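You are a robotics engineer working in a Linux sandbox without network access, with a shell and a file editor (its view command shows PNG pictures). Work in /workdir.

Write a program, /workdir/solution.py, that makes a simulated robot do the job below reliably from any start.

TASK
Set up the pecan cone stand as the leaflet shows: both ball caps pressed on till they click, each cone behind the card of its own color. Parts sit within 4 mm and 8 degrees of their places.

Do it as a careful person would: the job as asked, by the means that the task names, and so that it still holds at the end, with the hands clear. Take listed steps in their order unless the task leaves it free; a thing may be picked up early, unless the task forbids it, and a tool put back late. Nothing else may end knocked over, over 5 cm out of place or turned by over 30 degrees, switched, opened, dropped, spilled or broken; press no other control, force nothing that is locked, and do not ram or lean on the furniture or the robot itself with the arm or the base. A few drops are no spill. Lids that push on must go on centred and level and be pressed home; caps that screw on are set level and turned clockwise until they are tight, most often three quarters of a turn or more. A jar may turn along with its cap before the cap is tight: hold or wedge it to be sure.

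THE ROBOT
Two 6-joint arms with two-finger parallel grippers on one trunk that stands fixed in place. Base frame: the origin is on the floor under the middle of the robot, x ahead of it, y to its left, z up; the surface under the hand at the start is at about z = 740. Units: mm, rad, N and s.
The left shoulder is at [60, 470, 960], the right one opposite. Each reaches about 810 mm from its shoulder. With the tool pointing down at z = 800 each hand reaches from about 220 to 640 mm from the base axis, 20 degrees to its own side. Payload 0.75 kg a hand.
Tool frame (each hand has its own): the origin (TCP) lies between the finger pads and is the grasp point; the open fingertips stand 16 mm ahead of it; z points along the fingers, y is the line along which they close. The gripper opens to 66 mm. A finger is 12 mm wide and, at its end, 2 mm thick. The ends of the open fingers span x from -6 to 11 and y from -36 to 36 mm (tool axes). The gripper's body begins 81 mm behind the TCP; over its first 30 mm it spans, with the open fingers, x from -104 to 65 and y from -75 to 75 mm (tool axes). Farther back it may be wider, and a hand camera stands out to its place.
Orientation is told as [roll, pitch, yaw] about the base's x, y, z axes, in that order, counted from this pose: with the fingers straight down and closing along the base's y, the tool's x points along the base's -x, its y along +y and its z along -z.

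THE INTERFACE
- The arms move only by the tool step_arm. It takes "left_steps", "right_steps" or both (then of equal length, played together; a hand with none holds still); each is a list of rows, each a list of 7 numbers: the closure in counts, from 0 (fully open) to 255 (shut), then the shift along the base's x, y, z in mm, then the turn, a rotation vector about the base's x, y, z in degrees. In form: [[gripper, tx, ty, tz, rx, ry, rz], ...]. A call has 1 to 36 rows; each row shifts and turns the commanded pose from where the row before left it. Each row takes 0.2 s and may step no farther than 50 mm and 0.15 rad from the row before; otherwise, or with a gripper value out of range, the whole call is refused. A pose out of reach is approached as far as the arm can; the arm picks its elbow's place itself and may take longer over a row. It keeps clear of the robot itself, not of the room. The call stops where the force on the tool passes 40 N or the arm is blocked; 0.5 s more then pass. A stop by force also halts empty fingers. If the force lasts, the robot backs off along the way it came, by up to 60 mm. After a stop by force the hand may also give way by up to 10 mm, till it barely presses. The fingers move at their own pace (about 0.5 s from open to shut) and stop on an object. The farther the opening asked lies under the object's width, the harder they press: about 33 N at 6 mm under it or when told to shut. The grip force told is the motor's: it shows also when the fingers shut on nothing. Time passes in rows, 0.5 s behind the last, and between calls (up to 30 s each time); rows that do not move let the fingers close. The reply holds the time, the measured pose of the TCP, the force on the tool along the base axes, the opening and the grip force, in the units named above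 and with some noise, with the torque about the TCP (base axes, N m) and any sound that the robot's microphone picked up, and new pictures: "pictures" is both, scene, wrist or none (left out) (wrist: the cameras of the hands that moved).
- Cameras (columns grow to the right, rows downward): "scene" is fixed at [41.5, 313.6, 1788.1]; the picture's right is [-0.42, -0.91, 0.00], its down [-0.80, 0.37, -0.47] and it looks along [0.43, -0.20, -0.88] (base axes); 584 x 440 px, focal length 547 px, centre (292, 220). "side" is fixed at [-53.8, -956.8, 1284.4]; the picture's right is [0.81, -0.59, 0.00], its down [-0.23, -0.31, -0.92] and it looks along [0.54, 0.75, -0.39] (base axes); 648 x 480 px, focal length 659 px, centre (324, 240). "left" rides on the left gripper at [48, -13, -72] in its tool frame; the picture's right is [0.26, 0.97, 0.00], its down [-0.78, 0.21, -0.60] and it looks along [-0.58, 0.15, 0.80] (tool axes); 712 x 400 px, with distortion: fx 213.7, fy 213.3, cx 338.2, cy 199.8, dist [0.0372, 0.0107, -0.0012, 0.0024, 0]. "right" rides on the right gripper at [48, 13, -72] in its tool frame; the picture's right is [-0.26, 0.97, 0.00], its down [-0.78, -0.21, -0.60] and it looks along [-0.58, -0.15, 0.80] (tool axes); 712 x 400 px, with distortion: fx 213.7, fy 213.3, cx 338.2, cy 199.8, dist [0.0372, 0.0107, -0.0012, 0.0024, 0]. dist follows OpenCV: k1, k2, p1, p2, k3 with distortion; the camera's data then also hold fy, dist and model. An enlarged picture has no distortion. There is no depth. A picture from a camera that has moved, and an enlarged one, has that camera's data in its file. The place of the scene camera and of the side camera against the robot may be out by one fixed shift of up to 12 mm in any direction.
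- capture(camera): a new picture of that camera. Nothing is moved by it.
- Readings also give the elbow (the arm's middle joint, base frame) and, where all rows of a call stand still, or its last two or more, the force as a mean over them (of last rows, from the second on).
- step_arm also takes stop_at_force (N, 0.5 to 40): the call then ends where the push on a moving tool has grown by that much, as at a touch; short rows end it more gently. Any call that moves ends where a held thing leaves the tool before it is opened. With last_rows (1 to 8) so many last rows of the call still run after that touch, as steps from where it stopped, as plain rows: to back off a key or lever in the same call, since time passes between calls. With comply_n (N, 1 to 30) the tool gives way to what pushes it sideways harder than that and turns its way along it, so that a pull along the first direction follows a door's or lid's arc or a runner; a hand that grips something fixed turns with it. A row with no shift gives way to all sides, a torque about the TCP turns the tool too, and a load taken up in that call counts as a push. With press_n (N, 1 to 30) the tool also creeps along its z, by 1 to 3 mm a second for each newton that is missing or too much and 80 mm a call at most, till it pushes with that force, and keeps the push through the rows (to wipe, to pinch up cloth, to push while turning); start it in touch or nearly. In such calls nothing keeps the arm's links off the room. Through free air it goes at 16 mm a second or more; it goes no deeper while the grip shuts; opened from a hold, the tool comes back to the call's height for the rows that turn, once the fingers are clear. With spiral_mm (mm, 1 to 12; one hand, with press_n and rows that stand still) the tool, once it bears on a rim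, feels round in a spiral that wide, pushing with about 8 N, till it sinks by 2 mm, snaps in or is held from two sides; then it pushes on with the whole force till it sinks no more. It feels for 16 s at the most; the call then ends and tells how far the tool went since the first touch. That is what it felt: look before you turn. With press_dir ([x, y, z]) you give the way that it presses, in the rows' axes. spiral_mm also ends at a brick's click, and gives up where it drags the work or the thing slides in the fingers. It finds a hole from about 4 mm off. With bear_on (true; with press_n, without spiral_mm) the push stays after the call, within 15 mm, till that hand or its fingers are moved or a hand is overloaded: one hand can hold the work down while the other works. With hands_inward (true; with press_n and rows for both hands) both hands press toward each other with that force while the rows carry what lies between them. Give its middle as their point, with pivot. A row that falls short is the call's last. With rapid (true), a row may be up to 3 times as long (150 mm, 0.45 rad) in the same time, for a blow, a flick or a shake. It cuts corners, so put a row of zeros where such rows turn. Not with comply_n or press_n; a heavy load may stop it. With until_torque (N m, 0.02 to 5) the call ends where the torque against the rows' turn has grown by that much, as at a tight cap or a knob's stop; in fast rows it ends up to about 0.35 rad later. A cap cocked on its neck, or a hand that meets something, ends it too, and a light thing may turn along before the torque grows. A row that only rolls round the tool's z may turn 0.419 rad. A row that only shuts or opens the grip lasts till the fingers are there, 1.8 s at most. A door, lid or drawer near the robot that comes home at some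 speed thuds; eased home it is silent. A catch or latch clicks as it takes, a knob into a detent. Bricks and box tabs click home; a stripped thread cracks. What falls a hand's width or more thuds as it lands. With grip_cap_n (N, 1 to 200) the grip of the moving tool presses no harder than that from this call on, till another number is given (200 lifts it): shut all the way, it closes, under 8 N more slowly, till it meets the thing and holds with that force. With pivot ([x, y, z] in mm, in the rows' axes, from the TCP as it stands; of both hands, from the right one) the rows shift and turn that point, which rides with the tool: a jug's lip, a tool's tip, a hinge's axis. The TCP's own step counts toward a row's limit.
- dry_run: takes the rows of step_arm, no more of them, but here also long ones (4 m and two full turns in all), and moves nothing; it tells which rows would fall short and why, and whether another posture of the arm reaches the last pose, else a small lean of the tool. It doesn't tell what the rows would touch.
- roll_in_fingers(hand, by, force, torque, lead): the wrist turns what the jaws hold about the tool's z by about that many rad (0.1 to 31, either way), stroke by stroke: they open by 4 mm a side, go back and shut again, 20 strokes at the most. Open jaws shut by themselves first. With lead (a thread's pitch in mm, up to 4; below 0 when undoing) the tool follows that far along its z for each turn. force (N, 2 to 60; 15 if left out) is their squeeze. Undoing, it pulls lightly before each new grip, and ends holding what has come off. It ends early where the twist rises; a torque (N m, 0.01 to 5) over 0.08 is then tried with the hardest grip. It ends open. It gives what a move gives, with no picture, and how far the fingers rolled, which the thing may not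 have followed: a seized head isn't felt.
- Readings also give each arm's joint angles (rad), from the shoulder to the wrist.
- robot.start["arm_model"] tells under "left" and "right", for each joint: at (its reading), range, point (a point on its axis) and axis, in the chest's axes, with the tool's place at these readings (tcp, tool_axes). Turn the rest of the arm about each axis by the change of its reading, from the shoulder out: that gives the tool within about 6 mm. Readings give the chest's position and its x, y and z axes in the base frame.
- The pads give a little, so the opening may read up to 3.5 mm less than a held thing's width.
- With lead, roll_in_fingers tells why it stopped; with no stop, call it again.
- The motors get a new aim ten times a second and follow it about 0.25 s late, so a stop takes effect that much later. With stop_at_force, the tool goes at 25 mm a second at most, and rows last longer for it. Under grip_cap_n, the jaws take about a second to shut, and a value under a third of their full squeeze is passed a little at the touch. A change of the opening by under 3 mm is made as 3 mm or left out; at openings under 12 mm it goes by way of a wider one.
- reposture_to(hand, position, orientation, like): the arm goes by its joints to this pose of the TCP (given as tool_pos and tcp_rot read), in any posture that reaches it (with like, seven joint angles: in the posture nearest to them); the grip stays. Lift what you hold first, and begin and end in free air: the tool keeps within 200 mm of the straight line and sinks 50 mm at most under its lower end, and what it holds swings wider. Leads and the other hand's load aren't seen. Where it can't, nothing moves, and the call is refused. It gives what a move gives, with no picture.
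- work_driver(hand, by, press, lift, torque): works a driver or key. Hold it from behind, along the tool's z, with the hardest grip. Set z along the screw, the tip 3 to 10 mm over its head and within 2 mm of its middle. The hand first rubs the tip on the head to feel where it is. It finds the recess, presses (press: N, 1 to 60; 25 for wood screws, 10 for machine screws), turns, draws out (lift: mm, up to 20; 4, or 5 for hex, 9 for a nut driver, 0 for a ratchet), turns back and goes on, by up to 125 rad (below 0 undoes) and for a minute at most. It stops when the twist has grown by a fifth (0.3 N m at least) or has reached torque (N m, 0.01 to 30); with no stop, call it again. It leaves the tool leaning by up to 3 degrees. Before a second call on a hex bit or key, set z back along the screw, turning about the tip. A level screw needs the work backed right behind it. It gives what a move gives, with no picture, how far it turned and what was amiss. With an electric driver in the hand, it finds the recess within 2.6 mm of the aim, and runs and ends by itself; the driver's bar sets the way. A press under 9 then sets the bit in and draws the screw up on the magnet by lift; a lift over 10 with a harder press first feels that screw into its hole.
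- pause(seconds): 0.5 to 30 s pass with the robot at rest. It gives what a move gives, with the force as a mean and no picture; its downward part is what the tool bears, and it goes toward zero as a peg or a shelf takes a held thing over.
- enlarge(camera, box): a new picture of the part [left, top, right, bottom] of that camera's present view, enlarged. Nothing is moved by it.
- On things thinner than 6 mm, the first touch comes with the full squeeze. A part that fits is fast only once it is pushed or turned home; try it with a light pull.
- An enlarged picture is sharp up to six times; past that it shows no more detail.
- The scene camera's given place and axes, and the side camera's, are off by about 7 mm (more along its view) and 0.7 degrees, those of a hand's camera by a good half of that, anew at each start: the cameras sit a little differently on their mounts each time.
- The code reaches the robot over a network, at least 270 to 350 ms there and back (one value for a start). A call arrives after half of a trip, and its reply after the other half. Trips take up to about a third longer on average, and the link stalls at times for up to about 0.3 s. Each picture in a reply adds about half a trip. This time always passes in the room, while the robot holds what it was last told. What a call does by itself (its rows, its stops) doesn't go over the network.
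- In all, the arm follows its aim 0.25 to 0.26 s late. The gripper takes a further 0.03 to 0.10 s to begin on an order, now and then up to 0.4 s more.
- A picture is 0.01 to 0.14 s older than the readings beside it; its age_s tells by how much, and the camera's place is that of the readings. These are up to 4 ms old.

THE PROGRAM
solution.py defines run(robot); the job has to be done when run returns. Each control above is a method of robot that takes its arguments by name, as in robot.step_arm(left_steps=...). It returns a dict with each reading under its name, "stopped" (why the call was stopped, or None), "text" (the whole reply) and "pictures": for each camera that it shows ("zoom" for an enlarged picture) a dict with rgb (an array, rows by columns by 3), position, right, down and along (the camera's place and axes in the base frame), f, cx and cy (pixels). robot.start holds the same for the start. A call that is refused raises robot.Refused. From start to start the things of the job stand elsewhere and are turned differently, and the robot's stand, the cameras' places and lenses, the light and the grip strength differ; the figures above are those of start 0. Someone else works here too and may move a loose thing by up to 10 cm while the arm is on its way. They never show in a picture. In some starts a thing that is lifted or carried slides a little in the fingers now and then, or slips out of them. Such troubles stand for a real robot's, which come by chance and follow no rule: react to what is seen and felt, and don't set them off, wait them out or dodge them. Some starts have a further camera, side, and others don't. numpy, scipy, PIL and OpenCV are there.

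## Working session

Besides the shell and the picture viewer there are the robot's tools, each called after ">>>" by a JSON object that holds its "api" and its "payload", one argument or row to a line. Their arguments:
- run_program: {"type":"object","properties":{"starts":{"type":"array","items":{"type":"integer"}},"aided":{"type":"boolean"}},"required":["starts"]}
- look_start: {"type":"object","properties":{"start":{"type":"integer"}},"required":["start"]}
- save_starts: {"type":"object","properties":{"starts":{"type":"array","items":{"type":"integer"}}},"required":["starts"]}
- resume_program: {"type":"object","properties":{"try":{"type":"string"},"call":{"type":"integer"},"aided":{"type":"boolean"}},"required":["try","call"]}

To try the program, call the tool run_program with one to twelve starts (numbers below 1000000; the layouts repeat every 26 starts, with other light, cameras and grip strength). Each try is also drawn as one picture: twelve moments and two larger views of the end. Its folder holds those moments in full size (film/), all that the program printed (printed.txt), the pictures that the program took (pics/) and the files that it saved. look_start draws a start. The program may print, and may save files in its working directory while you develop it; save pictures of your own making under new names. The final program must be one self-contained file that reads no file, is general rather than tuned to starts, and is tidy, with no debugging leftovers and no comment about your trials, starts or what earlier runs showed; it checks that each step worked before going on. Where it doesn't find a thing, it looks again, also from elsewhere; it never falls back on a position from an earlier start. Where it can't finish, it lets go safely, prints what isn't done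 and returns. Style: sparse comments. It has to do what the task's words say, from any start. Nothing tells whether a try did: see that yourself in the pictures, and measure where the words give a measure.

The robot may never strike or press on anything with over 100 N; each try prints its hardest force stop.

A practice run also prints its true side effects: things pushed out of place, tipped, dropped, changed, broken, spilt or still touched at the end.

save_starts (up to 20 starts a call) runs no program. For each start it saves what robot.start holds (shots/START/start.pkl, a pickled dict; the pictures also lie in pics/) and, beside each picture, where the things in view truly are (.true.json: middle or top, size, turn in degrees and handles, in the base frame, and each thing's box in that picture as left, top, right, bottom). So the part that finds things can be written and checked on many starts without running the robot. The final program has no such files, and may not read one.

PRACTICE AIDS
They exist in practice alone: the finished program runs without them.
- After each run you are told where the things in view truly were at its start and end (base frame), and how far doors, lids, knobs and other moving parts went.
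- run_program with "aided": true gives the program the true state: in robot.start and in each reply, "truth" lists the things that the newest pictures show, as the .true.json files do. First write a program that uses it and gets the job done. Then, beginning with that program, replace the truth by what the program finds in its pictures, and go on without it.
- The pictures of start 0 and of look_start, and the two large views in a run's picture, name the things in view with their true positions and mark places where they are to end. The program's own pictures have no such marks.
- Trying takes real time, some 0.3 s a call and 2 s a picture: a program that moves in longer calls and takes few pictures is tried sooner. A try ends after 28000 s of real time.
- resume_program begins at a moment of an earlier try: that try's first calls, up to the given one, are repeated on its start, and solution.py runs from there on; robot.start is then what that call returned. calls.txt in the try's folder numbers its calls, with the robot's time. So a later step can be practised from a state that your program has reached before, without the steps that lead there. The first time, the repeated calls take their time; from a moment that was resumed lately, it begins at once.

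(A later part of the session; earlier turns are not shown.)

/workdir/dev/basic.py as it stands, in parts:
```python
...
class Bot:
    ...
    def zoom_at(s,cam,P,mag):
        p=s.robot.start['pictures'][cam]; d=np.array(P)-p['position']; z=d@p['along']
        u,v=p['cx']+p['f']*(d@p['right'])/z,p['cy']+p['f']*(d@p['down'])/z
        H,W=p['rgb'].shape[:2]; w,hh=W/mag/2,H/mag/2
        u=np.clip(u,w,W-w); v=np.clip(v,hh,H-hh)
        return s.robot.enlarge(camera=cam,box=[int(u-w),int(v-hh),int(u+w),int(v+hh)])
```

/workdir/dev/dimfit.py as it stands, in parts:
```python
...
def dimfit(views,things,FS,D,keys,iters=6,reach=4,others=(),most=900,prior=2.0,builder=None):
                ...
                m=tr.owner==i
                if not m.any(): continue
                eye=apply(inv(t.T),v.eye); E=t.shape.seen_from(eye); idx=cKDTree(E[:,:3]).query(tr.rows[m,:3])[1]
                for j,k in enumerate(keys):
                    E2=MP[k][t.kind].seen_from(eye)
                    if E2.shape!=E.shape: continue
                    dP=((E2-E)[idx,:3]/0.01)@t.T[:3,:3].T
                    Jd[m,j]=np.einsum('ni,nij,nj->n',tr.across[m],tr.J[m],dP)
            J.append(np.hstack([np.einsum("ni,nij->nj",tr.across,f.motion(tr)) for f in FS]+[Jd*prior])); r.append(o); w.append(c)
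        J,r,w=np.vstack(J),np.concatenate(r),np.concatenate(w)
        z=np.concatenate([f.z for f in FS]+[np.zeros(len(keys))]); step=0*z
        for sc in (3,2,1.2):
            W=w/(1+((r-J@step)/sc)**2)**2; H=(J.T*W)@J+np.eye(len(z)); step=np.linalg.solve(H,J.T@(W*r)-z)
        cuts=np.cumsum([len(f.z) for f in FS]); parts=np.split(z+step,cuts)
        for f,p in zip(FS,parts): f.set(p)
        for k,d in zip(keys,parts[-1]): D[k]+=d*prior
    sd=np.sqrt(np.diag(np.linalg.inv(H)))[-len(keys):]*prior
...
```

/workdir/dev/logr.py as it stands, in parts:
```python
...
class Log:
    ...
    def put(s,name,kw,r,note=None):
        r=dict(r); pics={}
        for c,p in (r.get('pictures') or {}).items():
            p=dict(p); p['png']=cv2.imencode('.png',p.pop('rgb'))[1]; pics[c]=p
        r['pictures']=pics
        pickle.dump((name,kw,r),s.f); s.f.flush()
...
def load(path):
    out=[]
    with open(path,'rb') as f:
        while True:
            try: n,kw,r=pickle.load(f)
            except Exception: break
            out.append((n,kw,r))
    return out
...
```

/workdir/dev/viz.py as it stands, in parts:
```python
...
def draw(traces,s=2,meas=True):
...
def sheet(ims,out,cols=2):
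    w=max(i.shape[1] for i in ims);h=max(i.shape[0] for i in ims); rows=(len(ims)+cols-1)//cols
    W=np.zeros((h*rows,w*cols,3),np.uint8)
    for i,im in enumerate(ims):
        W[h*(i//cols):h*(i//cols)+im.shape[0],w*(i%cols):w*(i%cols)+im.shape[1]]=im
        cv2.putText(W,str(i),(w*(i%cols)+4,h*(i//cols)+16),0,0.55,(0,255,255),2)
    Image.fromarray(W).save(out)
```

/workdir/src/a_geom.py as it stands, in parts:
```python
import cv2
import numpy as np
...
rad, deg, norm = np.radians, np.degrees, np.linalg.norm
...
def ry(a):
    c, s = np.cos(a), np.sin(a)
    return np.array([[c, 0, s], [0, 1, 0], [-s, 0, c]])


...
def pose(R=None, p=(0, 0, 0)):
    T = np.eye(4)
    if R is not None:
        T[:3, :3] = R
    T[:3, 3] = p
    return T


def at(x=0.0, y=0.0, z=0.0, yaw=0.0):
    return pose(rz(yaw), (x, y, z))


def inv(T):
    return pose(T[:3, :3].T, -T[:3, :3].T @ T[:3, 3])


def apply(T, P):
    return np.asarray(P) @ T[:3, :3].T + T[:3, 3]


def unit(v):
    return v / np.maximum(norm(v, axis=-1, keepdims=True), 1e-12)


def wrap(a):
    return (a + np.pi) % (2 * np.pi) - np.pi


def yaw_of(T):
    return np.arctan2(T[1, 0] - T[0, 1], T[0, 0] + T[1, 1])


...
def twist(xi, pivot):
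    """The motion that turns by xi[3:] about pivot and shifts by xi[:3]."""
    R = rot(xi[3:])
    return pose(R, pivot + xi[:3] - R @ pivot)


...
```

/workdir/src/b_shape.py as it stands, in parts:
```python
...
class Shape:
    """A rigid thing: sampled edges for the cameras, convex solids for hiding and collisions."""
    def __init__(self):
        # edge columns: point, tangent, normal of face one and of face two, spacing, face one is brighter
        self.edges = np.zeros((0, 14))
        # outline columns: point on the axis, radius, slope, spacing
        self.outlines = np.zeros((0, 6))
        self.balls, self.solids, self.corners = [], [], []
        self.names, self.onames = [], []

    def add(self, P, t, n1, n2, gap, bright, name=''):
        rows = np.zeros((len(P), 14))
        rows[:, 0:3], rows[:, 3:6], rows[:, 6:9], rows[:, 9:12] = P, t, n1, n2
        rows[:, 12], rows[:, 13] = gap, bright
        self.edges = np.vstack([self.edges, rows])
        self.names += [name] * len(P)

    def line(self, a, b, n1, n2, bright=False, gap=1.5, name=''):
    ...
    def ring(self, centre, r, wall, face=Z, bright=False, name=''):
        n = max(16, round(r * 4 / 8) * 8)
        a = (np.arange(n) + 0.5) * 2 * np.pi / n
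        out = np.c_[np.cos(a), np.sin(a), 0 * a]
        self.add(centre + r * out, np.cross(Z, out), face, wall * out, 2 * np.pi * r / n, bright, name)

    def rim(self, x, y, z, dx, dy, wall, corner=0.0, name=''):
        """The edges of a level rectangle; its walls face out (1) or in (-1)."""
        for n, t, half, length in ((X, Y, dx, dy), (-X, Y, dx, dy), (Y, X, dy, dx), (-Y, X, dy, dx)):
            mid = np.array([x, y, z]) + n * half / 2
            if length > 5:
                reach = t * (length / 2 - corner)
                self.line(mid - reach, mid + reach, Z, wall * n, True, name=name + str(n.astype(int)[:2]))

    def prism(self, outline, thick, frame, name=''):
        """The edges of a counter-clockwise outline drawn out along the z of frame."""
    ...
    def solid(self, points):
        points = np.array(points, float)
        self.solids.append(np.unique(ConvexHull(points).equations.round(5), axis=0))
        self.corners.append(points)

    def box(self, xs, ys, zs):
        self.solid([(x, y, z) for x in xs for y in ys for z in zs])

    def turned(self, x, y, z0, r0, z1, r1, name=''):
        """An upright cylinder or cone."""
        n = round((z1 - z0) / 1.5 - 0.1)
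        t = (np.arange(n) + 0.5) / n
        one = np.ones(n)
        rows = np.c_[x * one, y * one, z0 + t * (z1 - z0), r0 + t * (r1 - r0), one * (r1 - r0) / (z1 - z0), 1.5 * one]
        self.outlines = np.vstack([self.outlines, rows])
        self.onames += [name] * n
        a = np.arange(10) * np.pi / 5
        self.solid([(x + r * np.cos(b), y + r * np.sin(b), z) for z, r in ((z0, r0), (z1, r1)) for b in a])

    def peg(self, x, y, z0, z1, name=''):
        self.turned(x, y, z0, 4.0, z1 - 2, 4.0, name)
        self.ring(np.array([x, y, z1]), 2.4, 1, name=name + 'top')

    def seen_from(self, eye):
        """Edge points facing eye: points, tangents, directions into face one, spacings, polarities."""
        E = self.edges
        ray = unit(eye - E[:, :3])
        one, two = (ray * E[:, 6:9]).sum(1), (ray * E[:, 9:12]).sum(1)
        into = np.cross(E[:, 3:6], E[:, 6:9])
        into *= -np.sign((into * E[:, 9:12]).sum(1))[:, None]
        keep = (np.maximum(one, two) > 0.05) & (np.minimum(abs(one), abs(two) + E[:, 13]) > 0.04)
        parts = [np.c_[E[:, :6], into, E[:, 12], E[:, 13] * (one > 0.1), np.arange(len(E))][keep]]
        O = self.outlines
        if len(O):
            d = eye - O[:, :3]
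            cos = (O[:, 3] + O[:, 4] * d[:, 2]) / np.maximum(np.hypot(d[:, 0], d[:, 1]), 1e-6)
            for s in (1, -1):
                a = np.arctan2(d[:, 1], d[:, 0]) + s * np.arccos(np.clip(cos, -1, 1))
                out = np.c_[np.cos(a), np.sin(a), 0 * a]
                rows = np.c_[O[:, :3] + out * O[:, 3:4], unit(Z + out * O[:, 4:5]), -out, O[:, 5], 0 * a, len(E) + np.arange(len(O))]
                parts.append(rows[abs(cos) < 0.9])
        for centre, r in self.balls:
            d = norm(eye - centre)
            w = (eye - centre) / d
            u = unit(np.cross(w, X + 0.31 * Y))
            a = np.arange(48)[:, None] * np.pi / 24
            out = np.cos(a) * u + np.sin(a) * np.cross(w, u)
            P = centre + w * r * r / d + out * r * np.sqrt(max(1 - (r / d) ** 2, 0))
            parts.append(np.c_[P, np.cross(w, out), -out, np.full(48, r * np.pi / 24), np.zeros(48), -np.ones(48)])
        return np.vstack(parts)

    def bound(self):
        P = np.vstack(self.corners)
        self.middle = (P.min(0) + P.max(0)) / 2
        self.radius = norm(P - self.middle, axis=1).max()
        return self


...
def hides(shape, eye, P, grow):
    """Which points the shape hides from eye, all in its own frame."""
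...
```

View /tmp/a.png

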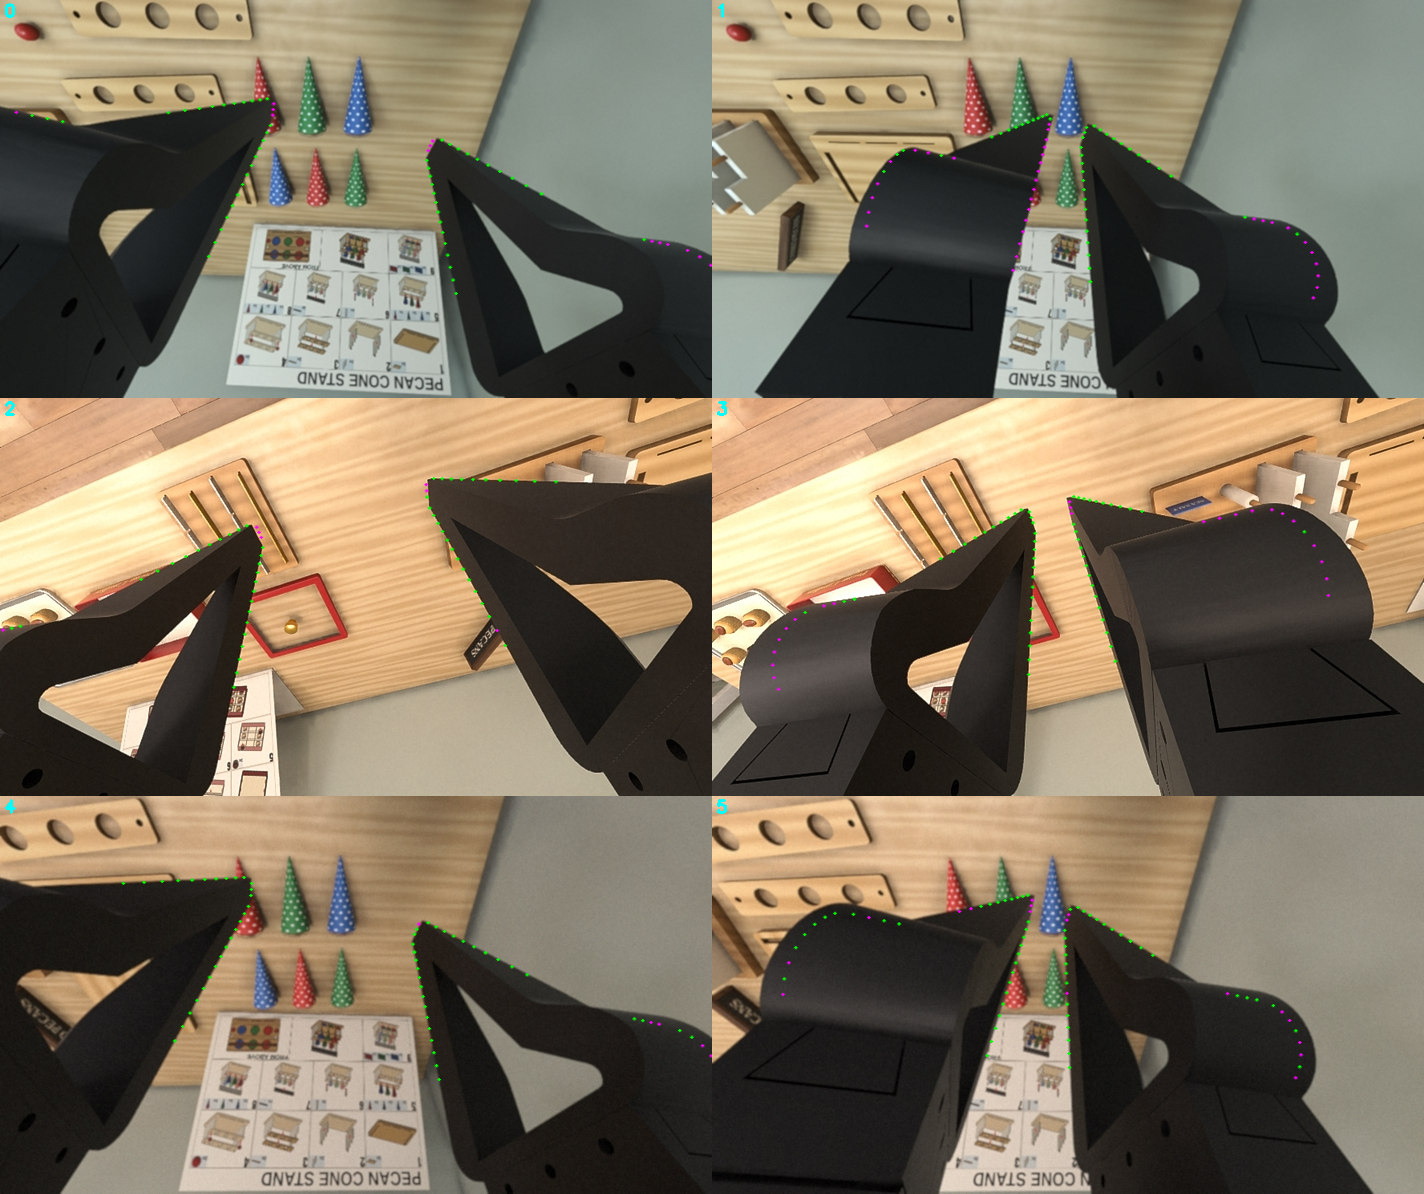

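```bash
cd /workdir; python3 - <<'E'
import pickle,re
d=pickle.load(open('/tmp/fit1.pkl','rb')); print({k:round(float(v),2) for k,v in d[0].items()} if isinstance(d,(tuple,list)) else d.keys())
s=open('src/b_shape.py').read()
s=s.replace("        self.names, self.onames = [], []\n","").replace("        self.names += [name] * len(P)\n","").replace("        self.onames += [name] * n\n","")
s=re.sub(r", name=''","",s); s=re.sub(r", name=f'[^']*'","",s); s=s.replace(", name=name + str(n.astype(int)[:2])","").replace(", name=name + 'top'","").replace(", name)",")")
s=s.replace(", len(E) + np.arange(len(O))]","]").replace(", np.arange(len(E))]","]").replace(", -np.ones(48)]","]")
open('src/b_shape.py','w').write(s)
E
cat > src/c_parts.py <<'E'


# ---------------------------------------------------------------- the kit

TABLE = 740.0
COLOURS = {"red": -68.0, "green": 0.0, "blue": 68.0}
END, FRONT, BACK = 112.0, -22.0, 50.0
CONE_SLOPE = np.arctan2(24.0 - 1.3, 112.8)


def base_shape():
    s = Shape()
    s.rim(0, 0, 16, 256, 172, 1, 7)
    s.box((-128, 128), (-86, 86), (0, 16))
    for u in (-END, END):
        s.rim(u, 14, 16, 11.2, 129.4, -1)
    for u in COLOURS.values():
        s.rim(u, -72, 16, 57.2, 3, -1)
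    return s


def shelf_shape():
    s = Shape()
    s.rim(0, 0, 10, 250, 54, 1, 6)
    s.box((-125, 125), (-27, 27), (0, 10))
    for u, r in ((-END, 4.6), (-68, 16), (0, 16), (68, 16), (END, 4.6)):
        s.ring(np.array([u, 0, 10]), r, -1, Z, True)
    return s


def board_shape():
    s = Shape()
    s.prism([(-64, 0), (64, 0), (64, 110), (6, 110), (6, 82), (-64, 82)], 10, np.array([Y, Z, X]).T)
    s.box((-5, 5), (-64, 64), (0, 82))
    s.box((-5, 5), (6, 64), (0, 110))
    s.peg(0, -36, 82, 104)
    s.peg(0, 36, 110, 132)
    return s


def post_shape():
    s = Shape()
    s.turned(0, 0, 0, 9, 70, 9)
    s.ring(np.array([0, 0, 70.7]), 8.7, 1)
    s.ring(np.array([0, 0, 0.3]), 8.7, 1, -Z)
    s.peg(0, 0, 71, 85)
    return s


def plate_shape(length, thick, height):
    s = Shape()
    x = length / 2
    s.prism([(-x, 0), (x, 0), (x, height), (-x, height)], thick, np.array([X, Z, -Y]).T)
    s.box((-x, x), (-thick / 2, thick / 2), (0, height))
    return s


def cone_shape():
    s = Shape()
    s.turned(0, 0, 0, 1.3, 112.8, 24.0)
    s.ring(np.array([0, 0, 112.8]), 24.0, 1)
    s.turned(0, 0, 112.8, 22, 122, 9, drawn=False)
    return s


def cap_shape():
    s = Shape()
    s.balls.append((np.array([0, 0, 10.9]), 11.8))
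    s.solid(np.array([0, 0, 10.9]) + 11.8 * unit(np.delete(np.mgrid[-1:2, -1:2, -1:2].reshape(3, -1).T, 13, 0)))
    return s


def rack_shape():
    s = Shape()
    s.rim(0, 0, 16, 230, 156, 1, 7)
    s.box((-115, 115), (-78, 78), (0, 16))
    return s


SHAPES = {kind: shape.bound() for kind, shape in {
    "base": base_shape(), "shelf": shelf_shape(), "board": board_shape(), "post": post_shape(),
    "sign": plate_shape(250, 16, 44), "card": plate_shape(56, 2, 40), "cone": cone_shape(), "cap": cap_shape(),
    "rack": rack_shape()}.items()}

# how each kind lies on the table
RESTS = {"cone": pose(ry(np.pi / 2 - CONE_SLOPE), (-60, 0, 1.3))}


class Thing:
    def __init__(self, kind, paint=None, T=None, shape=None):
        self.kind, self.paint, self.T = kind, paint, T
        self.shape = shape or SHAPES[kind]
        self.rest = RESTS.get(kind, np.eye(4))
        self.on = None
        self.blur = 0.2

    def __str__(self):
        return f"{self.paint} {self.kind}" if self.kind in ("cone", "card") else self.kind

    @property
    def middle(self):
        return apply(self.T, self.shape.middle)


def stocked_rack():
    rack = Thing("rack", T=np.eye(4))
    parts = [Thing("board", "white", at(x, 0, 6)) for x in (-92, -42)]
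    parts += [Thing("post", "white", at(8, y, 6)) for y in (-42, 42)]
    parts += [Thing("card", paint, at(72, y, 6)) for paint, y in (("blue", -44), ("red", 4), ("green", 52))]
    for part in parts:
        part.on = rack
    return [rack] + parts
E
python3 - <<'E'
s=open('/workdir/src/b_shape.py').read()
s=s.replace("def turned(self, x, y, z0, r0, z1, r1):","def turned(self, x, y, z0, r0, z1, r1, drawn=True):").replace("        self.outlines = np.vstack([self.outlines, rows])\n","        if drawn:\n            self.outlines = np.vstack([self.outlines, rows])\n")
open('/workdir/src/b_shape.py','w').write(s)
E
cat > src/d_vision.py <<'E'


# ---------------------------------------------------------------- vision

BINS = 16


def tone(rgb):
    """Brightness and two hues, on scales that don't depend on the light."""
    L = np.log(rgb + 25)
    return np.stack([L.mean(-1), 1.6 * (L[..., 0] - L[..., 1]), 1.6 * (L[..., 2] - L[..., 1])], -1)


def edge_distances(img):
    """For each direction of brightening, then for either sense, the distance to such an edge in half pixels."""
    F = cv2.GaussianBlur(tone(img), (0, 0), 0.8)
    F = F - 0.7 * cv2.GaussianBlur(F, (0, 0), 4)
    gx, gy = (cv2.Sobel(F, cv2.CV_32F, *d, scale=1 / 8) for d in ((1, 0), (0, 1)))
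    a = 0.5 * np.arctan2(2 * (gx * gy).sum(-1), (gx * gx - gy * gy).sum(-1))
    g = gx * np.cos(a)[..., None] + gy * np.sin(a)[..., None]
    a = a + np.pi * (g[..., 0] < 0)
    size = norm(g, axis=-1)
    low = max(0.008, 2.2 * np.median(size))
    dx, dy = (np.clip(size * f(a) * 10000, -3e4, 3e4).astype(np.int16) for f in (np.cos, np.sin))
    found = cv2.Canny(dx, dy, low * 10000, low * 16000, L2gradient=True) > 0
    rows, cols = np.nonzero(found)
    a = a[found]
    maps = np.empty((BINS + BINS // 2,) + found.shape, np.uint8)
    for k in range(BINS):
        mask = np.ones(found.shape, np.uint8)
        hit = abs(wrap(a - k * 2 * np.pi / BINS)) < rad(21)
        mask[rows[hit], cols[hit]] = 0
        maps[k] = np.minimum(2 * cv2.distanceTransform(mask, cv2.DIST_L2, 3) + 0.5, 255)
    maps[BINS:] = np.minimum(maps[:BINS // 2], maps[BINS // 2:BINS])
    return maps


class View:
    """A picture without distortion; T is the pose of its camera, screens are what stands in the way."""

    def __init__(self, picture):
        self.rgb = np.asarray(picture["rgb"])
        self.h, self.w = self.rgb.shape[:2]
        self.f = float(picture["f"])
        self.c = np.array([picture["cx"], picture["cy"]], float) - 0.5
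        self.T = camera_pose(picture)
        self.smooth = cv2.GaussianBlur(self.rgb.astype(np.float32), (0, 0), 0.7)
        self.grain = float(np.median(norm(np.diff(tone(self.smooth[::5]), axis=1), axis=-1)))
        self.screens = []

    @property
    def eye(self):
        return self.T[:3, 3]

    @cached_property
    def distances(self):
        return edge_distances(self.smooth)

    def painted(self, paint):
        r, g, b = np.moveaxis(np.log(self.smooth + 12), -1, 0)
        light = np.median(g[::4, ::4])
        return {"red": (r - g > 0.62) & (g - b < 0.33 * (r - g)), "green": (g - r > 0.1) & (g - b > 0.2),
                "blue": (b - r > 0.15) & (b > g), "dark": g < light - 0.5,
                "white": (r - b < 0.42) & (abs(r - g) < 0.25) & (g > light - 0.5)}[paint]

    def project(self, P):
        Q = (P - self.eye) @ self.T[:3, :3]
        depth = np.maximum(Q[..., 2:], 1e-3)
        return self.c + self.f * Q[..., :2] / depth, depth[..., 0]

    def pixels(self, P):
        """Rows and columns of points, and which of them lie in the picture."""
        uv = self.project(P)[0] + 0.5
        u, v = np.clip(uv[..., 0], 0, self.w - 1), np.clip(uv[..., 1], 0, self.h - 1)
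        return v.astype(np.int32), u.astype(np.int32), (u == uv[..., 0]) & (v == uv[..., 1])

    def closeness(self, P, bins, width, covered=None):
        v, u, shown = self.pixels(P)
        near = (1 / (1 + (np.arange(256) / (2 * width)) ** 2)).astype(np.float32)
        if covered is not None:
            shown &= ~covered[v, u]
        return np.where(shown, near[self.distances[bins, v, u]], 0.25)

    def covered(self, things=()):
        mask = np.zeros((self.h, self.w), np.uint8)
        for thing in self.screens + list(things):
            for corners in thing.shape.corners:
                uv, depth = self.project(apply(thing.T, corners))
                if depth.min() > 3:
                    cv2.fillConvexPoly(mask, cv2.convexHull(uv.astype(np.int32)), 1)
        return mask > 0

    def inside(self, uv, margin=3):
        return (uv > margin).all(-1) & (uv < np.array([self.w, self.h]) - 1 - margin).all(-1)

    def slopes(self, P):
        """How the pixels of points move as the points do."""
        Q = (P - self.eye) @ self.T[:3, :3]
        R = self.T[:3, :3].T
        return (R[None, :2] - (Q[:, :2] / Q[:, 2:])[:, :, None] * R[2]) * (self.f / Q[:, 2])[:, None, None]


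def camera_pose(picture):
    U, _, V = np.linalg.svd(np.column_stack([picture[k] for k in ("right", "down", "along")]))
    return pose(U @ V, picture["position"])


def in_sight(eye, P, things):
    clear = np.ones(len(P), bool)
    for thing in things:
        back = inv(thing.T)
        clear &= ~hides(thing.shape, apply(back, eye), apply(back, P), thing.blur)
    return clear


class Trace:
    """The edge points of some things that a view should show; with others None, wherever they fall."""

    def __init__(self, view, things, others=(), pitch=5.0, most=400):
        rows = [np.zeros((0, 11))]
        screens = list(things) if others is None else list({id(t): t for t in (*things, *others, *view.screens)}.values())
        for i, thing in enumerate(things):
            eye = apply(inv(thing.T), view.eye)
            E = thing.shape.seen_from(eye)
            P = apply(thing.T, E[:, :3])
            uv, depth = view.project(P)
            ahead = view.project(P + E[:, 3:6] @ thing.T[:3, :3].T * E[:, 9:10])[0]
            ok = (view.inside(uv) | (others is None)) & (depth > 15)
            walked = np.cumsum(np.minimum(norm(ahead - uv, axis=1), pitch) * ok) // pitch
            ok &= np.diff(walked, prepend=0) > 0
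            E, P = E[ok], P[ok]
            if len(E):
                ok = ~hides(thing.shape, eye, E[:, :3], -0.4) & (P[:, 2] > TABLE - 3)
                ok &= in_sight(view.eye, P, [t for t in screens if t is not thing])
                rows.append(np.c_[E[ok, :9], E[ok, 10], np.full(ok.sum(), i)])
        rows = np.vstack(rows)
        if len(rows) > most:
            rows = rows[np.linspace(0, len(rows) - 1, most).astype(int)]
        self.view, self.things, self.rows = view, list(things), rows
        self.signed, self.owner = rows[:, 9] > 0, rows[:, 10].astype(int)
        self.update()

    def __len__(self):
        return len(self.rows)

    def update(self):
        T = np.array([t.T for t in self.things])[self.owner]
        turn = lambda v: np.einsum("nij,nj->ni", T[:, :3, :3], v)
        self.P = turn(self.rows[:, :3]) + T[:, :3, 3]
        self.uv, self.depth = self.view.project(self.P)
        self.J = self.view.slopes(self.P)
        self.along = unit(np.einsum("nij,nj->ni", self.J, turn(self.rows[:, 3:6])))
        self.across = self.along[:, ::-1] * [1, -1]
        into = np.einsum("nij,nj->ni", self.J, turn(self.rows[:, 6:9]))
        self.across *= np.where((into * self.across).sum(1) < 0, -1, 1)[:, None]

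    def bins(self):
        k = np.round(np.arctan2(self.across[:, 1], self.across[:, 0]) * BINS / (2 * np.pi)).astype(int)
        return np.where(self.signed, k % BINS, BINS + k % (BINS // 2))

    def motion(self, pivot):
        """Shifts across the edges, in pixels, for a twist of the things about pivot."""
        n = np.einsum("ni,nij->nj", self.across, self.J)
        return np.c_[n, np.cross(self.P - pivot, n)]

    def measure(self, reach):
        """Offsets to the edges in the picture, across each edge, and how clear these are."""
        half = int(2 * reach) + 3
        s = np.arange(-half, half + 1) * 0.5
        grid = (self.uv[:, None, None] + self.along[:, None, None] * np.array([-1.5, 0, 1.5])[None, :, None, None]
                + self.across[:, None, None] * s[None, None, :, None]).reshape(-1, len(s), 2).astype(np.float32)
        strip = cv2.remap(self.view.smooth, grid, None, cv2.INTER_LINEAR, borderMode=cv2.BORDER_REPLICATE)
        strip = strip.reshape(len(self), 3, len(s), 3).mean(1)
        g = (strip[:, 2:] - strip[:, :-2]) / (strip.mean(1, keepdims=True) + 25)
        g = np.stack([g.mean(-1), 1.6 * (g[..., 0] - g[..., 1]), 1.6 * (g[..., 2] - g[..., 1])], -1)
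        size = norm(g, axis=-1)
        size *= ~self.signed[:, None] | (g[..., 0] > 0)
        mid, left, right = size[:, 1:-1], size[:, :-2], size[:, 2:]
        peak = (mid > left) & (mid >= right) & (mid > max(0.012, 1.3 * self.view.grain))
        s = s[2:-2]
        k = np.argmax(peak * np.sqrt(np.minimum(mid, 0.1)) * np.exp(-0.5 * (s / (0.6 * reach)) ** 2), 1)
        i = np.arange(len(self))
        mid, left, right = mid[i, k], left[i, k], right[i, k]
        offset = s[k] + 0.25 * (right - left) / np.maximum(2 * mid - left - right, 1e-9) * peak[i, k]
        return offset, peak[i, k] * np.minimum(mid / 0.04, 1)

    def hits(self):
        """How well each point lies on an edge, from 0 to 1."""
        if not len(self):
            return np.zeros(0)
        self.update()
        offset, clear = self.measure(2.5)
        return clear * np.exp(-(offset / 1.5) ** 4)


def support(traces, thing=None):
    """The share of the points that lie on an edge, a little less where they are few."""
    hits = [t.hits()[[thing in (None, t.things[i]) for i in t.owner]] for t in traces if len(t)]
    hits = np.concatenate(hits + [np.zeros(0)])
    return float(hits.sum() / (len(hits) + 4))


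def spread(shift, turn, R=None):
    """The square root of a twist's covariance: mm and degrees along the axes R."""
    L = np.diag(np.r_[np.ones(3) * shift, np.ones(3) * rad(turn)])
    return L if R is None else np.kron(np.eye(2), R) @ L


def sliding(shift, turn):
    return spread((shift, shift, 0), (0, 0, turn))[:, [0, 1, 5]]


class Freedom:
    """Views or things that may move together by the twist L @ z about pivot, with z of unit spread."""

    def __init__(self, members, L, pivot):
        self.members, self.L, self.pivot = list(members), L, np.array(pivot, float)
        self.z = np.zeros(L.shape[1])

    def set(self, z):
        M = twist(self.L @ z, self.pivot) @ inv(twist(self.L @ self.z, self.pivot))
        self.z = np.array(z)
        for member in self.members:
            member.T = M @ member.T

    def moves(self, trace):
        return np.array([t in self.members for t in trace.things], float)[trace.owner] - (trace.view in self.members)

    def motion(self, trace):
        moves = self.moves(trace)
        if not moves.any():
            return np.zeros((len(trace), len(self.z)))
        return moves[:, None] * trace.motion(self.pivot + (self.L @ self.z)[:3]) @ self.L


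def refine(traces, freedoms, reaches=(4, 3, 2, 2)):
    """Moves the freedoms till the edges fit; gives the covariance that is left."""
    traces = [t for t in traces if len(t)]
    cuts = np.cumsum([len(f.z) for f in freedoms])
    H = np.eye(cuts[-1])
    for reach in reaches if traces else ():
        J, r, w = [], [], []
        for trace in traces:
            trace.update()
            offset, clear = trace.measure(reach)
            J.append(np.hstack([f.motion(trace) for f in freedoms]))
            r.append(offset)
            w.append(clear)
        J, r, w = np.vstack(J), np.concatenate(r), np.concatenate(w)
        z = np.concatenate([f.z for f in freedoms])
        step = np.zeros(len(z))
        for scale in (reach * 0.6, reach * 0.4, reach * 0.3):
            weight = w / (1 + ((r - J @ step) / scale) ** 2) ** 2
            H = (J.T * weight) @ J + np.eye(len(z))
            step = np.linalg.solve(H, J.T @ (weight * r) - z)
        for f, part in zip(freedoms, np.split(z + step, cuts[:-1])):
            f.set(part)
    for trace in traces:
        trace.update()
    return np.linalg.inv(H)


def search(traces, freedom, tries=900):
    """Finds the best fit within the freedom's spread, by a swarm of guesses that narrows down."""
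    traces = [t for t in traces if len(t) and freedom.moves(t).any()]
    if not traces:
        return
    total = sum(np.count_nonzero(freedom.moves(t)) for t in traces)
    now = twist(freedom.L @ freedom.z, freedom.pivot)
    sets, J = [], []
    for t in traces:
        t.update()
        pick = np.flatnonzero(freedom.moves(t))
        pick = pick[np.linspace(0, len(pick) - 1, max(1, min(len(pick), 160 * len(pick) // total))).astype(int)]
        sets.append((t.view, t.P[pick], t.bins()[pick]))
        J.append(freedom.motion(t)[pick])
    J = np.vstack(J)
    gain, axes = np.linalg.eigh(J.T @ J / len(J))
    gain = np.sqrt(np.maximum(gain, 1e-12))

    def score(zs, width):
        xi = zs @ freedom.L.T
        R, shift = Rotation.from_rotvec(xi[:, 3:]).as_matrix(), xi[:, None, :3]
        fit = 0
        for view, P, bins in sets:
            if view in freedom.members:
                Q = apply(now, (P - freedom.pivot - shift) @ R + freedom.pivot)
            else:
                Q = (apply(inv(now), P) - freedom.pivot) @ R.transpose(0, 2, 1) + shift + freedom.pivot
            fit = fit + view.closeness(Q, bins, width).sum(1)
        return fit / len(J) - 0.004 * (zs * zs).sum(1)

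    rng = np.random.default_rng(1)
    zs = np.vstack([freedom.z, freedom.z + rng.normal(size=(2 * tries, len(gain)))])
    width = max(gain.max() / 3.5, 2.0)
    while True:
        best = zs[np.argsort(-score(zs, width))[:tries // 30]]
        if width < 1.6:
            break
        jitter = rng.normal(size=(30 * len(best), len(gain))) * np.minimum(0.6 * width / gain, 0.5) @ axes.T
        zs = np.vstack([best, np.repeat(best, 30, 0) + jitter])
        width *= 0.7
    freedom.set(best[0])


def put(group, T):
    """Moves things together, so that the first comes to T."""
    M = T @ inv(group[0].T)
    for thing in group:
        thing.T = M @ thing.T


def paint_share(view, thing, others):
    """How much of the thing's visible middle has its colour."""
    P = np.vstack([c.mean(0) + k * (c - c.mean(0)) for c in thing.shape.corners[:2] for k in (0.3, 0.55)])
    P = apply(thing.T, P)
    v, u, shown = view.pixels(P)
    near = P + unit(view.eye - P) * 14
    shown &= in_sight(view.eye, near, [t for t in (*others, *view.screens) if t is not thing])
    return float(view.painted(thing.paint)[v, u][shown].mean()) if shown.sum() > 2 else 0.5


def likely_places(view, group, centre, size, level, others):
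    """Poses on a level at which the edges of a group of things might lie, the likeliest first."""
    root = group[0]
    step = 3 if root.shape.radius < 60 else 6
    grid = np.mgrid[-size[0]:size[0] + 1:step, -size[1]:size[1] + 1:step].reshape(2, -1).T
    grid = np.c_[grid, np.zeros(len(grid))]
    covered = view.covered(others)
    put(group, at(*centre[:2], level) @ root.rest)
    v, u, shown = view.pixels(root.middle + grid)
    if root.paint:
        shown &= cv2.blur((view.painted(root.paint) & ~covered).astype(np.float32), (5, 5))[v, u] > 0.4
    grid = grid[shown]
    if not len(grid):
        return []
    centre, grid = centre[:2] + grid.mean(0)[:2], (grid - grid.mean(0)).astype(np.float32)
    width = 0.7 * step * view.f / norm(np.r_[centre, level] - view.eye)
    period = {"cap": 1, "shelf": 180, "sign": 180}.get(root.kind, 360)
    yaws = rad(np.arange(0, period, 5))
    fits = np.zeros((len(yaws), len(grid)))
    for i, yaw in enumerate(yaws):
        put(group, at(*centre, level, yaw) @ root.rest)
        trace = Trace(view, group, None, pitch=3, most=70)
        if len(trace):
            fits[i] = view.closeness(trace.P + grid[:, None], trace.bins(), width, covered).mean(1)
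    places = []
    while len(places) < 7 and fits.max() > 0.3:
        i, k = np.unravel_index(fits.argmax(), fits.shape)
        places.append(at(*(centre + grid[k, :2]), level, yaws[i]) @ root.rest)
        fits[np.ix_(abs(wrap(yaws - yaws[i])) < 0.4, norm(grid - grid[k], axis=1) < 16)] = 0
    return places


def detect(view, group, centre, size, others, level=TABLE):
    """Fits of a group of things that rests somewhere in an area, each as quality and pose."""
    root, before = group[0], view.T
    found = []
    for T in likely_places(view, group, np.array(centre, float), size, level, others):
        put(group, T)
        freedoms = [Freedom(group, sliding(5, 4), root.middle), Freedom([view], view.doubt, root.middle)]
        refine([Trace(view, group, others, most=150)], freedoms, (6, 4, 3))
        trace = Trace(view, group, others, most=250)
        refine([trace], freedoms, (3, 2))
        whole = len(Trace(view, group, None, most=9999))
        shown = len(Trace(view, group, others, most=9999)) / max(whole, 1)
        quality = support([trace]) * min(1, 0.4 + shown)
        if root.paint:
            quality *= min(1, 0.3 + 1.4 * paint_share(view, root, others))
        found.append((quality, root.T))
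        view.T = before
    return sorted(found, key=lambda fit: -fit[0])
E
sed -i 's/^import cv2$/from functools import cached_property\n\nimport cv2/' src/a_geom.py
cat > dev/lib.py <<'E'
import glob,os
_src=''.join(open(f).read() for f in sorted(glob.glob('/workdir/src/[a-z]_*.py')))
os.makedirs('/tmp/libsrc',exist_ok=True); _p=f'/tmp/libsrc/s{os.getpid()}.py'; open(_p,'w').write(_src)
exec(compile(_src,_p,'exec'))
np.set_printoptions(precision=2,suppress=True,linewidth=200)
E
cat > /tmp/det.py <<'E'
import sys,time; sys.path.insert(0,'dev')
from lib import *; from logr import load,pic; from viz import *
ims=[]
for d in sorted(glob.glob('runs/009_*')):
    L=load(d+'/log.pkl'); V=[]
    for n,kw,r in L:
        if n=='enlarge' and kw['camera']=='scene':
            v=View(pic(r['pictures']['zoom'])); v.doubt=spread((.3,.3,6),(.4,.4,0)); V.append(v)
    known=[]; print(d,[round(v.grain,4) for v in V])
    for kind,paint,n in (('rack',None,1),('base',None,1),('shelf',None,2),('sign','dark',1),('cone','red',2),('cone','green',2),('cone','blue',2),('cap','red',2)):
        t0=time.time(); g=stocked_rack() if kind=='rack' else [Thing(kind,paint,np.eye(4))]
        F=sorted([f for v in V for f in detect(v,g,(520,0),(330,520),known)],key=lambda f:-f[0]); got=[]
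        for q,T in F:
            m=apply(T,g[0].shape.middle)
            if all(norm(m-o[1])>20 for o in got): got.append((q,m,T))
        for q,m,T in got[:n]:
            g=stocked_rack() if kind=='rack' else [Thing(kind,paint,np.eye(4))]; put(g,T); known+=g
        print(' ',kind,paint,'%.1fs'%(time.time()-t0),[(round(q,2),int(m[0]),int(m[1]),int(deg(yaw_of(T)))) for q,m,T in got[:n+1]])
    ims+=[draw([Trace(v,known)],1) for v in V]
sheet(ims[:9],'/tmp/a.png',3); sheet(ims[9:],'/tmp/b.png',3)
E
time python3 /tmp/det.py
```

```text
Traceback (most recent call last):
  File "<stdin>", line 2, in <module>
AttributeError: 'list' object has no attribute 'items'
Traceback (most recent call last):
  File "/tmp/det.py", line 2, in <module>
    from lib import *; from logr import load,pic; from viz import *
    ^^^^^^^^^^^^^^^^^
  File "/workdir/dev/lib.py", line 4, in <module>
    exec(compile(_src,_p,'exec'))
    ~~~~^^^^^^^^^^^^^^^^^^^^^^^^^
  File "/tmp/libsrc/s2110.py", line 304, in <module>
    "base": base_shape(), "shelf": shelf_shape(), "board": board_shape(), "post": post_shape(),
                                                           ~~~~~~~~~~~^^
  File "/tmp/libsrc/s2110.py", line 259, in board_shape
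    s.peg(0, -36, 82, 104)
    ~~~~~^^^^^^^^^^^^^^^^^
  File "/tmp/libsrc/s2110.py", line 165, in peg
    self.turned(x, y, z0, 4.0, z1 - 2, 4.0, name)
    ~~~~~~~~~~~^^^^^^^^^^^^^^^^^^^^^^^^^^^^^^^^^^
  File "/tmp/libsrc/s2110.py", line 158, in turned
    if drawn:
       ^^^^^
NameError: name 'drawn' is not defined

real	0m0.347s
user	0m0.493s
sys	0m0.044s
```

```bash
cd /workdir; python3 - <<'E'
import pickle,re
d=pickle.load(open('/tmp/fit1.pkl','rb')); print([ {k:round(float(v),2) for k,v in x.items()} for x in d if isinstance(x,dict)])
s=open('src/b_shape.py').read()
s=s.replace("        self.names, self.onames = [], []\n","").replace("        self.names += [name] * len(P)\n","").replace("        self.onames += [name] * n\n","")
s=re.sub(r", name=''","",s); s=re.sub(r", name=f'[^']*'","",s); s=s.replace(", name=name + str(n.astype(int)[:2])","").replace(", name=name + 'top'","").replace(", name)",")")
s=s.replace(", len(E) + np.arange(len(O))]","]").replace(", np.arange(len(E))]","]").replace(", -np.ones(48)]","]")
s=s.replace("def turned(self, x, y, z0, r0, z1, r1):","def turned(self, x, y, z0, r0, z1, r1, drawn=True):")
open('src/b_shape.py','w').write(s)
E
grep -n name src/b_shape.py; time python3 /tmp/det.py
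```

```text
[{'bl': 256.0, 'bw': 172.0, 'slu': 112.11, 'slv': 14.08, 'slw': 11.32, 'sll': 129.66, 'cv': -72.08, 'cu': 68.0, 'cl': 57.0, 'cw': 2.92, 'sl': 250.0, 'sw': 54.11, 'hr': 15.96, 'hu': 68.09, 'pu': 112.15, 'pr': 4.62, 'et': 9.63, 'el': 127.75, 'lo': 81.82, 'hi': 109.89, 'st': 6.21, 'pf': -36.01, 'pb': 36.14, 'ph': 22.52, 'por': 8.97, 'poh': 71.37, 'pop': 85.18, 'rl': 232.57, 'rw': 156.19, 'gl': 250.0, 'gt': 15.69, 'gh': 43.74, 'cdl': 55.81, 'cdh': 40.02, 'cdt': 2.04, 'c0': 1.34, 'c1': 24.01, 'cz': 112.77, 'br': 11.74, 'bz': 10.92}]
runs/009_start27 [0.0131, 0.0138, 0.0122]
numpy/linalg/_linalg.py:2828: RuntimeWarning: overflow encountered in multiply
  s = (x.conj() * x).real
/tmp/libsrc/s2131.py:51: RuntimeWarning: overflow encountered in matmul
  return pose(T[:3, :3].T, -T[:3, :3].T @ T[:3, 3])
/tmp/libsrc/s2131.py:59: RuntimeWarning: invalid value encountered in divide
  return v / np.maximum(norm(v, axis=-1, keepdims=True), 1e-12)
/tmp/libsrc/s2131.py:642: RuntimeWarning: overflow encountered in matmul
  thing.T = M @ thing.T
/tmp/libsrc/s2131.py:55: RuntimeWarning: invalid value encountered in matmul
  return np.asarray(P) @ T[:3, :3].T + T[:3, 3]
/tmp/libsrc/s2131.py:51: RuntimeWarning: invalid value encountered in matmul
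  return pose(T[:3, :3].T, -T[:3, :3].T @ T[:3, 3])
/tmp/libsrc/s2131.py:640: RuntimeWarning: invalid value encountered in matmul
  M = T @ inv(group[0].T)
/tmp/libsrc/s2131.py:642: RuntimeWarning: invalid value encountered in matmul
  thing.T = M @ thing.T
/tmp/libsrc/s2131.py:407: RuntimeWarning: invalid value encountered in cast
  return v.astype(np.int32), u.astype(np.int32), (u == uv[..., 0]) & (v == uv[..., 1])
Traceback (most recent call last):
  File "/tmp/det.py", line 18, in <module>
    print(' ',kind,paint,'%.1fs'%(time.time()-t0),[(round(q,2),int(m[0]),int(m[1]),int(deg(yaw_of(T)))) for q,m,T in got[:n+1]])
                                                               ~~~^^^^^^
ValueError: cannot convert float NaN to integer

real	0m2.961s
user	0m2.829s
sys	0m0.324s
```

```bash
cd /workdir; python3 - <<'E'
s=open('src/a_geom.py').read()
s=s.replace('''def apply(T, P):''','''def squared_up(T):
    U, _, V = np.linalg.svd(T[:3, :3])
    return pose(U @ V, T[:3, 3])


def apply(T, P):''')
open('src/a_geom.py','w').write(s)
s=open('src/d_vision.py').read()
s=s.replace('''    M = T @ inv(group[0].T)
    for thing in group:
        thing.T = M @ thing.T''','''    M = T @ inv(group[0].T)
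    for thing in group:
        thing.T = squared_up(M @ thing.T)''')
s=s.replace('''    U, _, V = np.linalg.svd(np.column_stack([picture[k] for k in ("right", "down", "along")]))
    return pose(U @ V, picture["position"])''','''    return squared_up(pose(np.column_stack([picture[k] for k in ("right", "down", "along")]), picture["position"]))''')
open('src/d_vision.py','w').write(s)
E
time python3 /tmp/det.py
```

```text
runs/009_start27 [0.0131, 0.0138, 0.0122]
  rack None 11.1s [(0.93, 527, -225, -89), (0.5, 527, -175, -89)]
  base None 8.9s [(0.97, 580, 68, -90), (0.65, 579, 47, -90)]
  shelf None 4.4s [(0.96, 422, 55, 91), (0.96, 313, 126, 88), (0.67, 421, 122, 91)]
  sign dark 0.8s [(0.97, 776, -260, 145), (0.85, 759, -248, 145)]
  cone red 0.5s [(0.76, 430, 242, 0), (0.68, 616, 356, -93), (0.63, 461, 278, -78)]
  cone green 0.4s [(0.84, 588, 392, 0), (0.73, 435, 318, 0), (0.66, 442, 350, -56)]
  cone blue 0.4s [(0.86, 587, 247, 0), (0.82, 429, 393, 0), (0.6, 629, 283, -89)]
  cap red 0.2s [(0.77, 311, -244, 0), (0.76, 333, -73, 0), (0.65, 570, 314, 0)]
runs/009_start29 [0.0116, 0.0111, 0.0104]
  rack None 10.9s [(0.51, 464, -235, -95), (0.45, 423, 320, 20)]
  base None 8.8s [(0.9, 585, 14, -178), (0.52, 605, 13, -178)]
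  shelf None 4.8s [(0.93, 399, 46, 92), (0.87, 308, 41, 95), (0.66, 397, 114, 92)]
  sign dark 0.8s [(0.63, 222, 80, 90), (0.51, 704, -189, 14)]
  cone red 0.5s [(0.9, 406, 277, 0), (0.87, 567, 355, 0), (0.65, 459, 309, -114)]
  cone green 0.4s [(0.84, 410, 355, 0), (0.77, 572, 434, 0), (0.63, 448, 373, -113)]
  cone blue 0.4s [(0.93, 406, 432, 0), (0.93, 567, 277, 0), (0.68, 588, 279, 1)]
  cap red 0.1s [(0.8, 314, -217, 0), (0.67, 735, 457, 0), (0.56, 704, 304, 0)]
runs/009_start30 [0.0162, 0.0164, 0.0153]
  rack None 10.1s [(0.96, 509, -184, -90), (0.46, 508, 372, -179)]
  base None 8.1s [(0.98, 605, 111, 81), (0.63, 601, 90, 81)]
  shelf None 4.1s [(0.97, 343, 70, 88), (0.97, 433, 78, 87), (0.68, 430, 10, 87)]
  sign dark 0.7s [(0.92, 725, -190, 67), (0.78, 717, -210, 68)]
  cone red 0.4s [(0.89, 443, 309, 0), (0.77, 603, 385, -1), (0.62, 622, 380, 3)]
  cone green 0.3s [(0.82, 603, 458, 0), (0.66, 479, 421, -100), (0.66, 448, 385, 0)]
  cone blue 0.3s [(0.9, 443, 462, 0), (0.88, 602, 308, 0), (0.67, 626, 306, 0)]
  cap red 0.1s [(0.81, 338, -117, 0), (0.81, 389, -157, 0), (0.42, 751, 353, 0)]
runs/009_start33 [0.0124, 0.0126, 0.0114]
  rack None 10.4s [(0.95, 475, -258, -77), (0.44, 502, 300, -179)]
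  base None 8.2s [(0.98, 583, 70, 86), (0.6, 585, 92, 86)]
  shelf None 4.1s [(0.98, 300, 13, 84), (0.96, 431, 20, 90), (0.64, 430, 86, 90)]
  sign dark 0.7s [(0.89, 652, -264, 92), (0.66, 647, -192, 92)]
  cone red 0.5s [(0.76, 568, 309, 0), (0.74, 409, 235, 0), (0.66, 605, 344, -94)]
  cone green 0.3s [(0.85, 409, 310, 0), (0.79, 568, 382, 0), (0.51, 442, 338, -110)]
  cone blue 0.4s [(0.91, 410, 386, 0), (0.86, 572, 234, 0), (0.51, 615, 266, -104)]
  cap red 0.1s [(0.79, 294, -148, 0), (0.79, 280, -267, 0), (0.38, 741, 248, 0)]
runs/009_start36 [0.0142, 0.0164, 0.0148]
  rack None 14.3s [(0.93, 482, -222, -89), (0.5, 482, -176, -89)]
  base None 11.0s [(0.97, 577, 81, -94), (0.57, 579, 102, -94)]
  shelf None 5.7s [(0.96, 322, 43, 89), (0.95, 429, 46, 91), (0.84, 427, 112, 91)]
  sign dark 1.0s [(0.96, 683, -211, 136), (0.83, 720, -250, 136)]
  cone red 0.5s [(0.78, 414, 260, 0), (0.75, 572, 338, 0), (0.64, 454, 296, -94)]
  cone green 0.4s [(0.83, 572, 416, 0), (0.79, 447, 380, -83), (0.79, 414, 333, 0)]
  cone blue 0.4s [(0.86, 572, 262, 0), (0.84, 414, 410, 0), (0.56, 401, 391, -84)]
  cap red 0.1s [(0.77, 341, -208, 0), (0.77, 348, -124, 0), (0.3, 754, 279, 0)]
runs/009_start38 [0.0161, 0.0177, 0.0137]
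  rack None 12.7s [(0.92, 416, -211, -85), (0.48, 412, -160, -85)]
  base None 9.7s [(0.93, 513, 82, -93), (0.61, 533, 80, -93)]
  shelf None 4.5s [(0.72, 327, 80, 83), (0.45, 431, 373, 175), (0.43, 346, 214, 80)]
  sign dark 0.8s [(0.92, 648, -226, 100), (0.75, 653, -257, 100)]
  cone red 0.4s [(0.81, 336, 271, 0), (0.62, 377, 308, -96), (0.53, 345, 290, -45)]
  cone green 0.3s [(0.81, 496, 422, 0), (0.63, 513, 434, -1), (0.51, 537, 464, -94)]
  cone blue 0.4s [(0.86, 497, 271, 0), (0.67, 543, 315, -101), (0.66, 341, 432, 0)]
  cap red 0.2s [(0.8, 293, -177, 0), (0.8, 293, -324, 0), (0.52, 678, 185, 0)]
real	2m47.538s
user	2m38.966s
sys	0m8.718s
```

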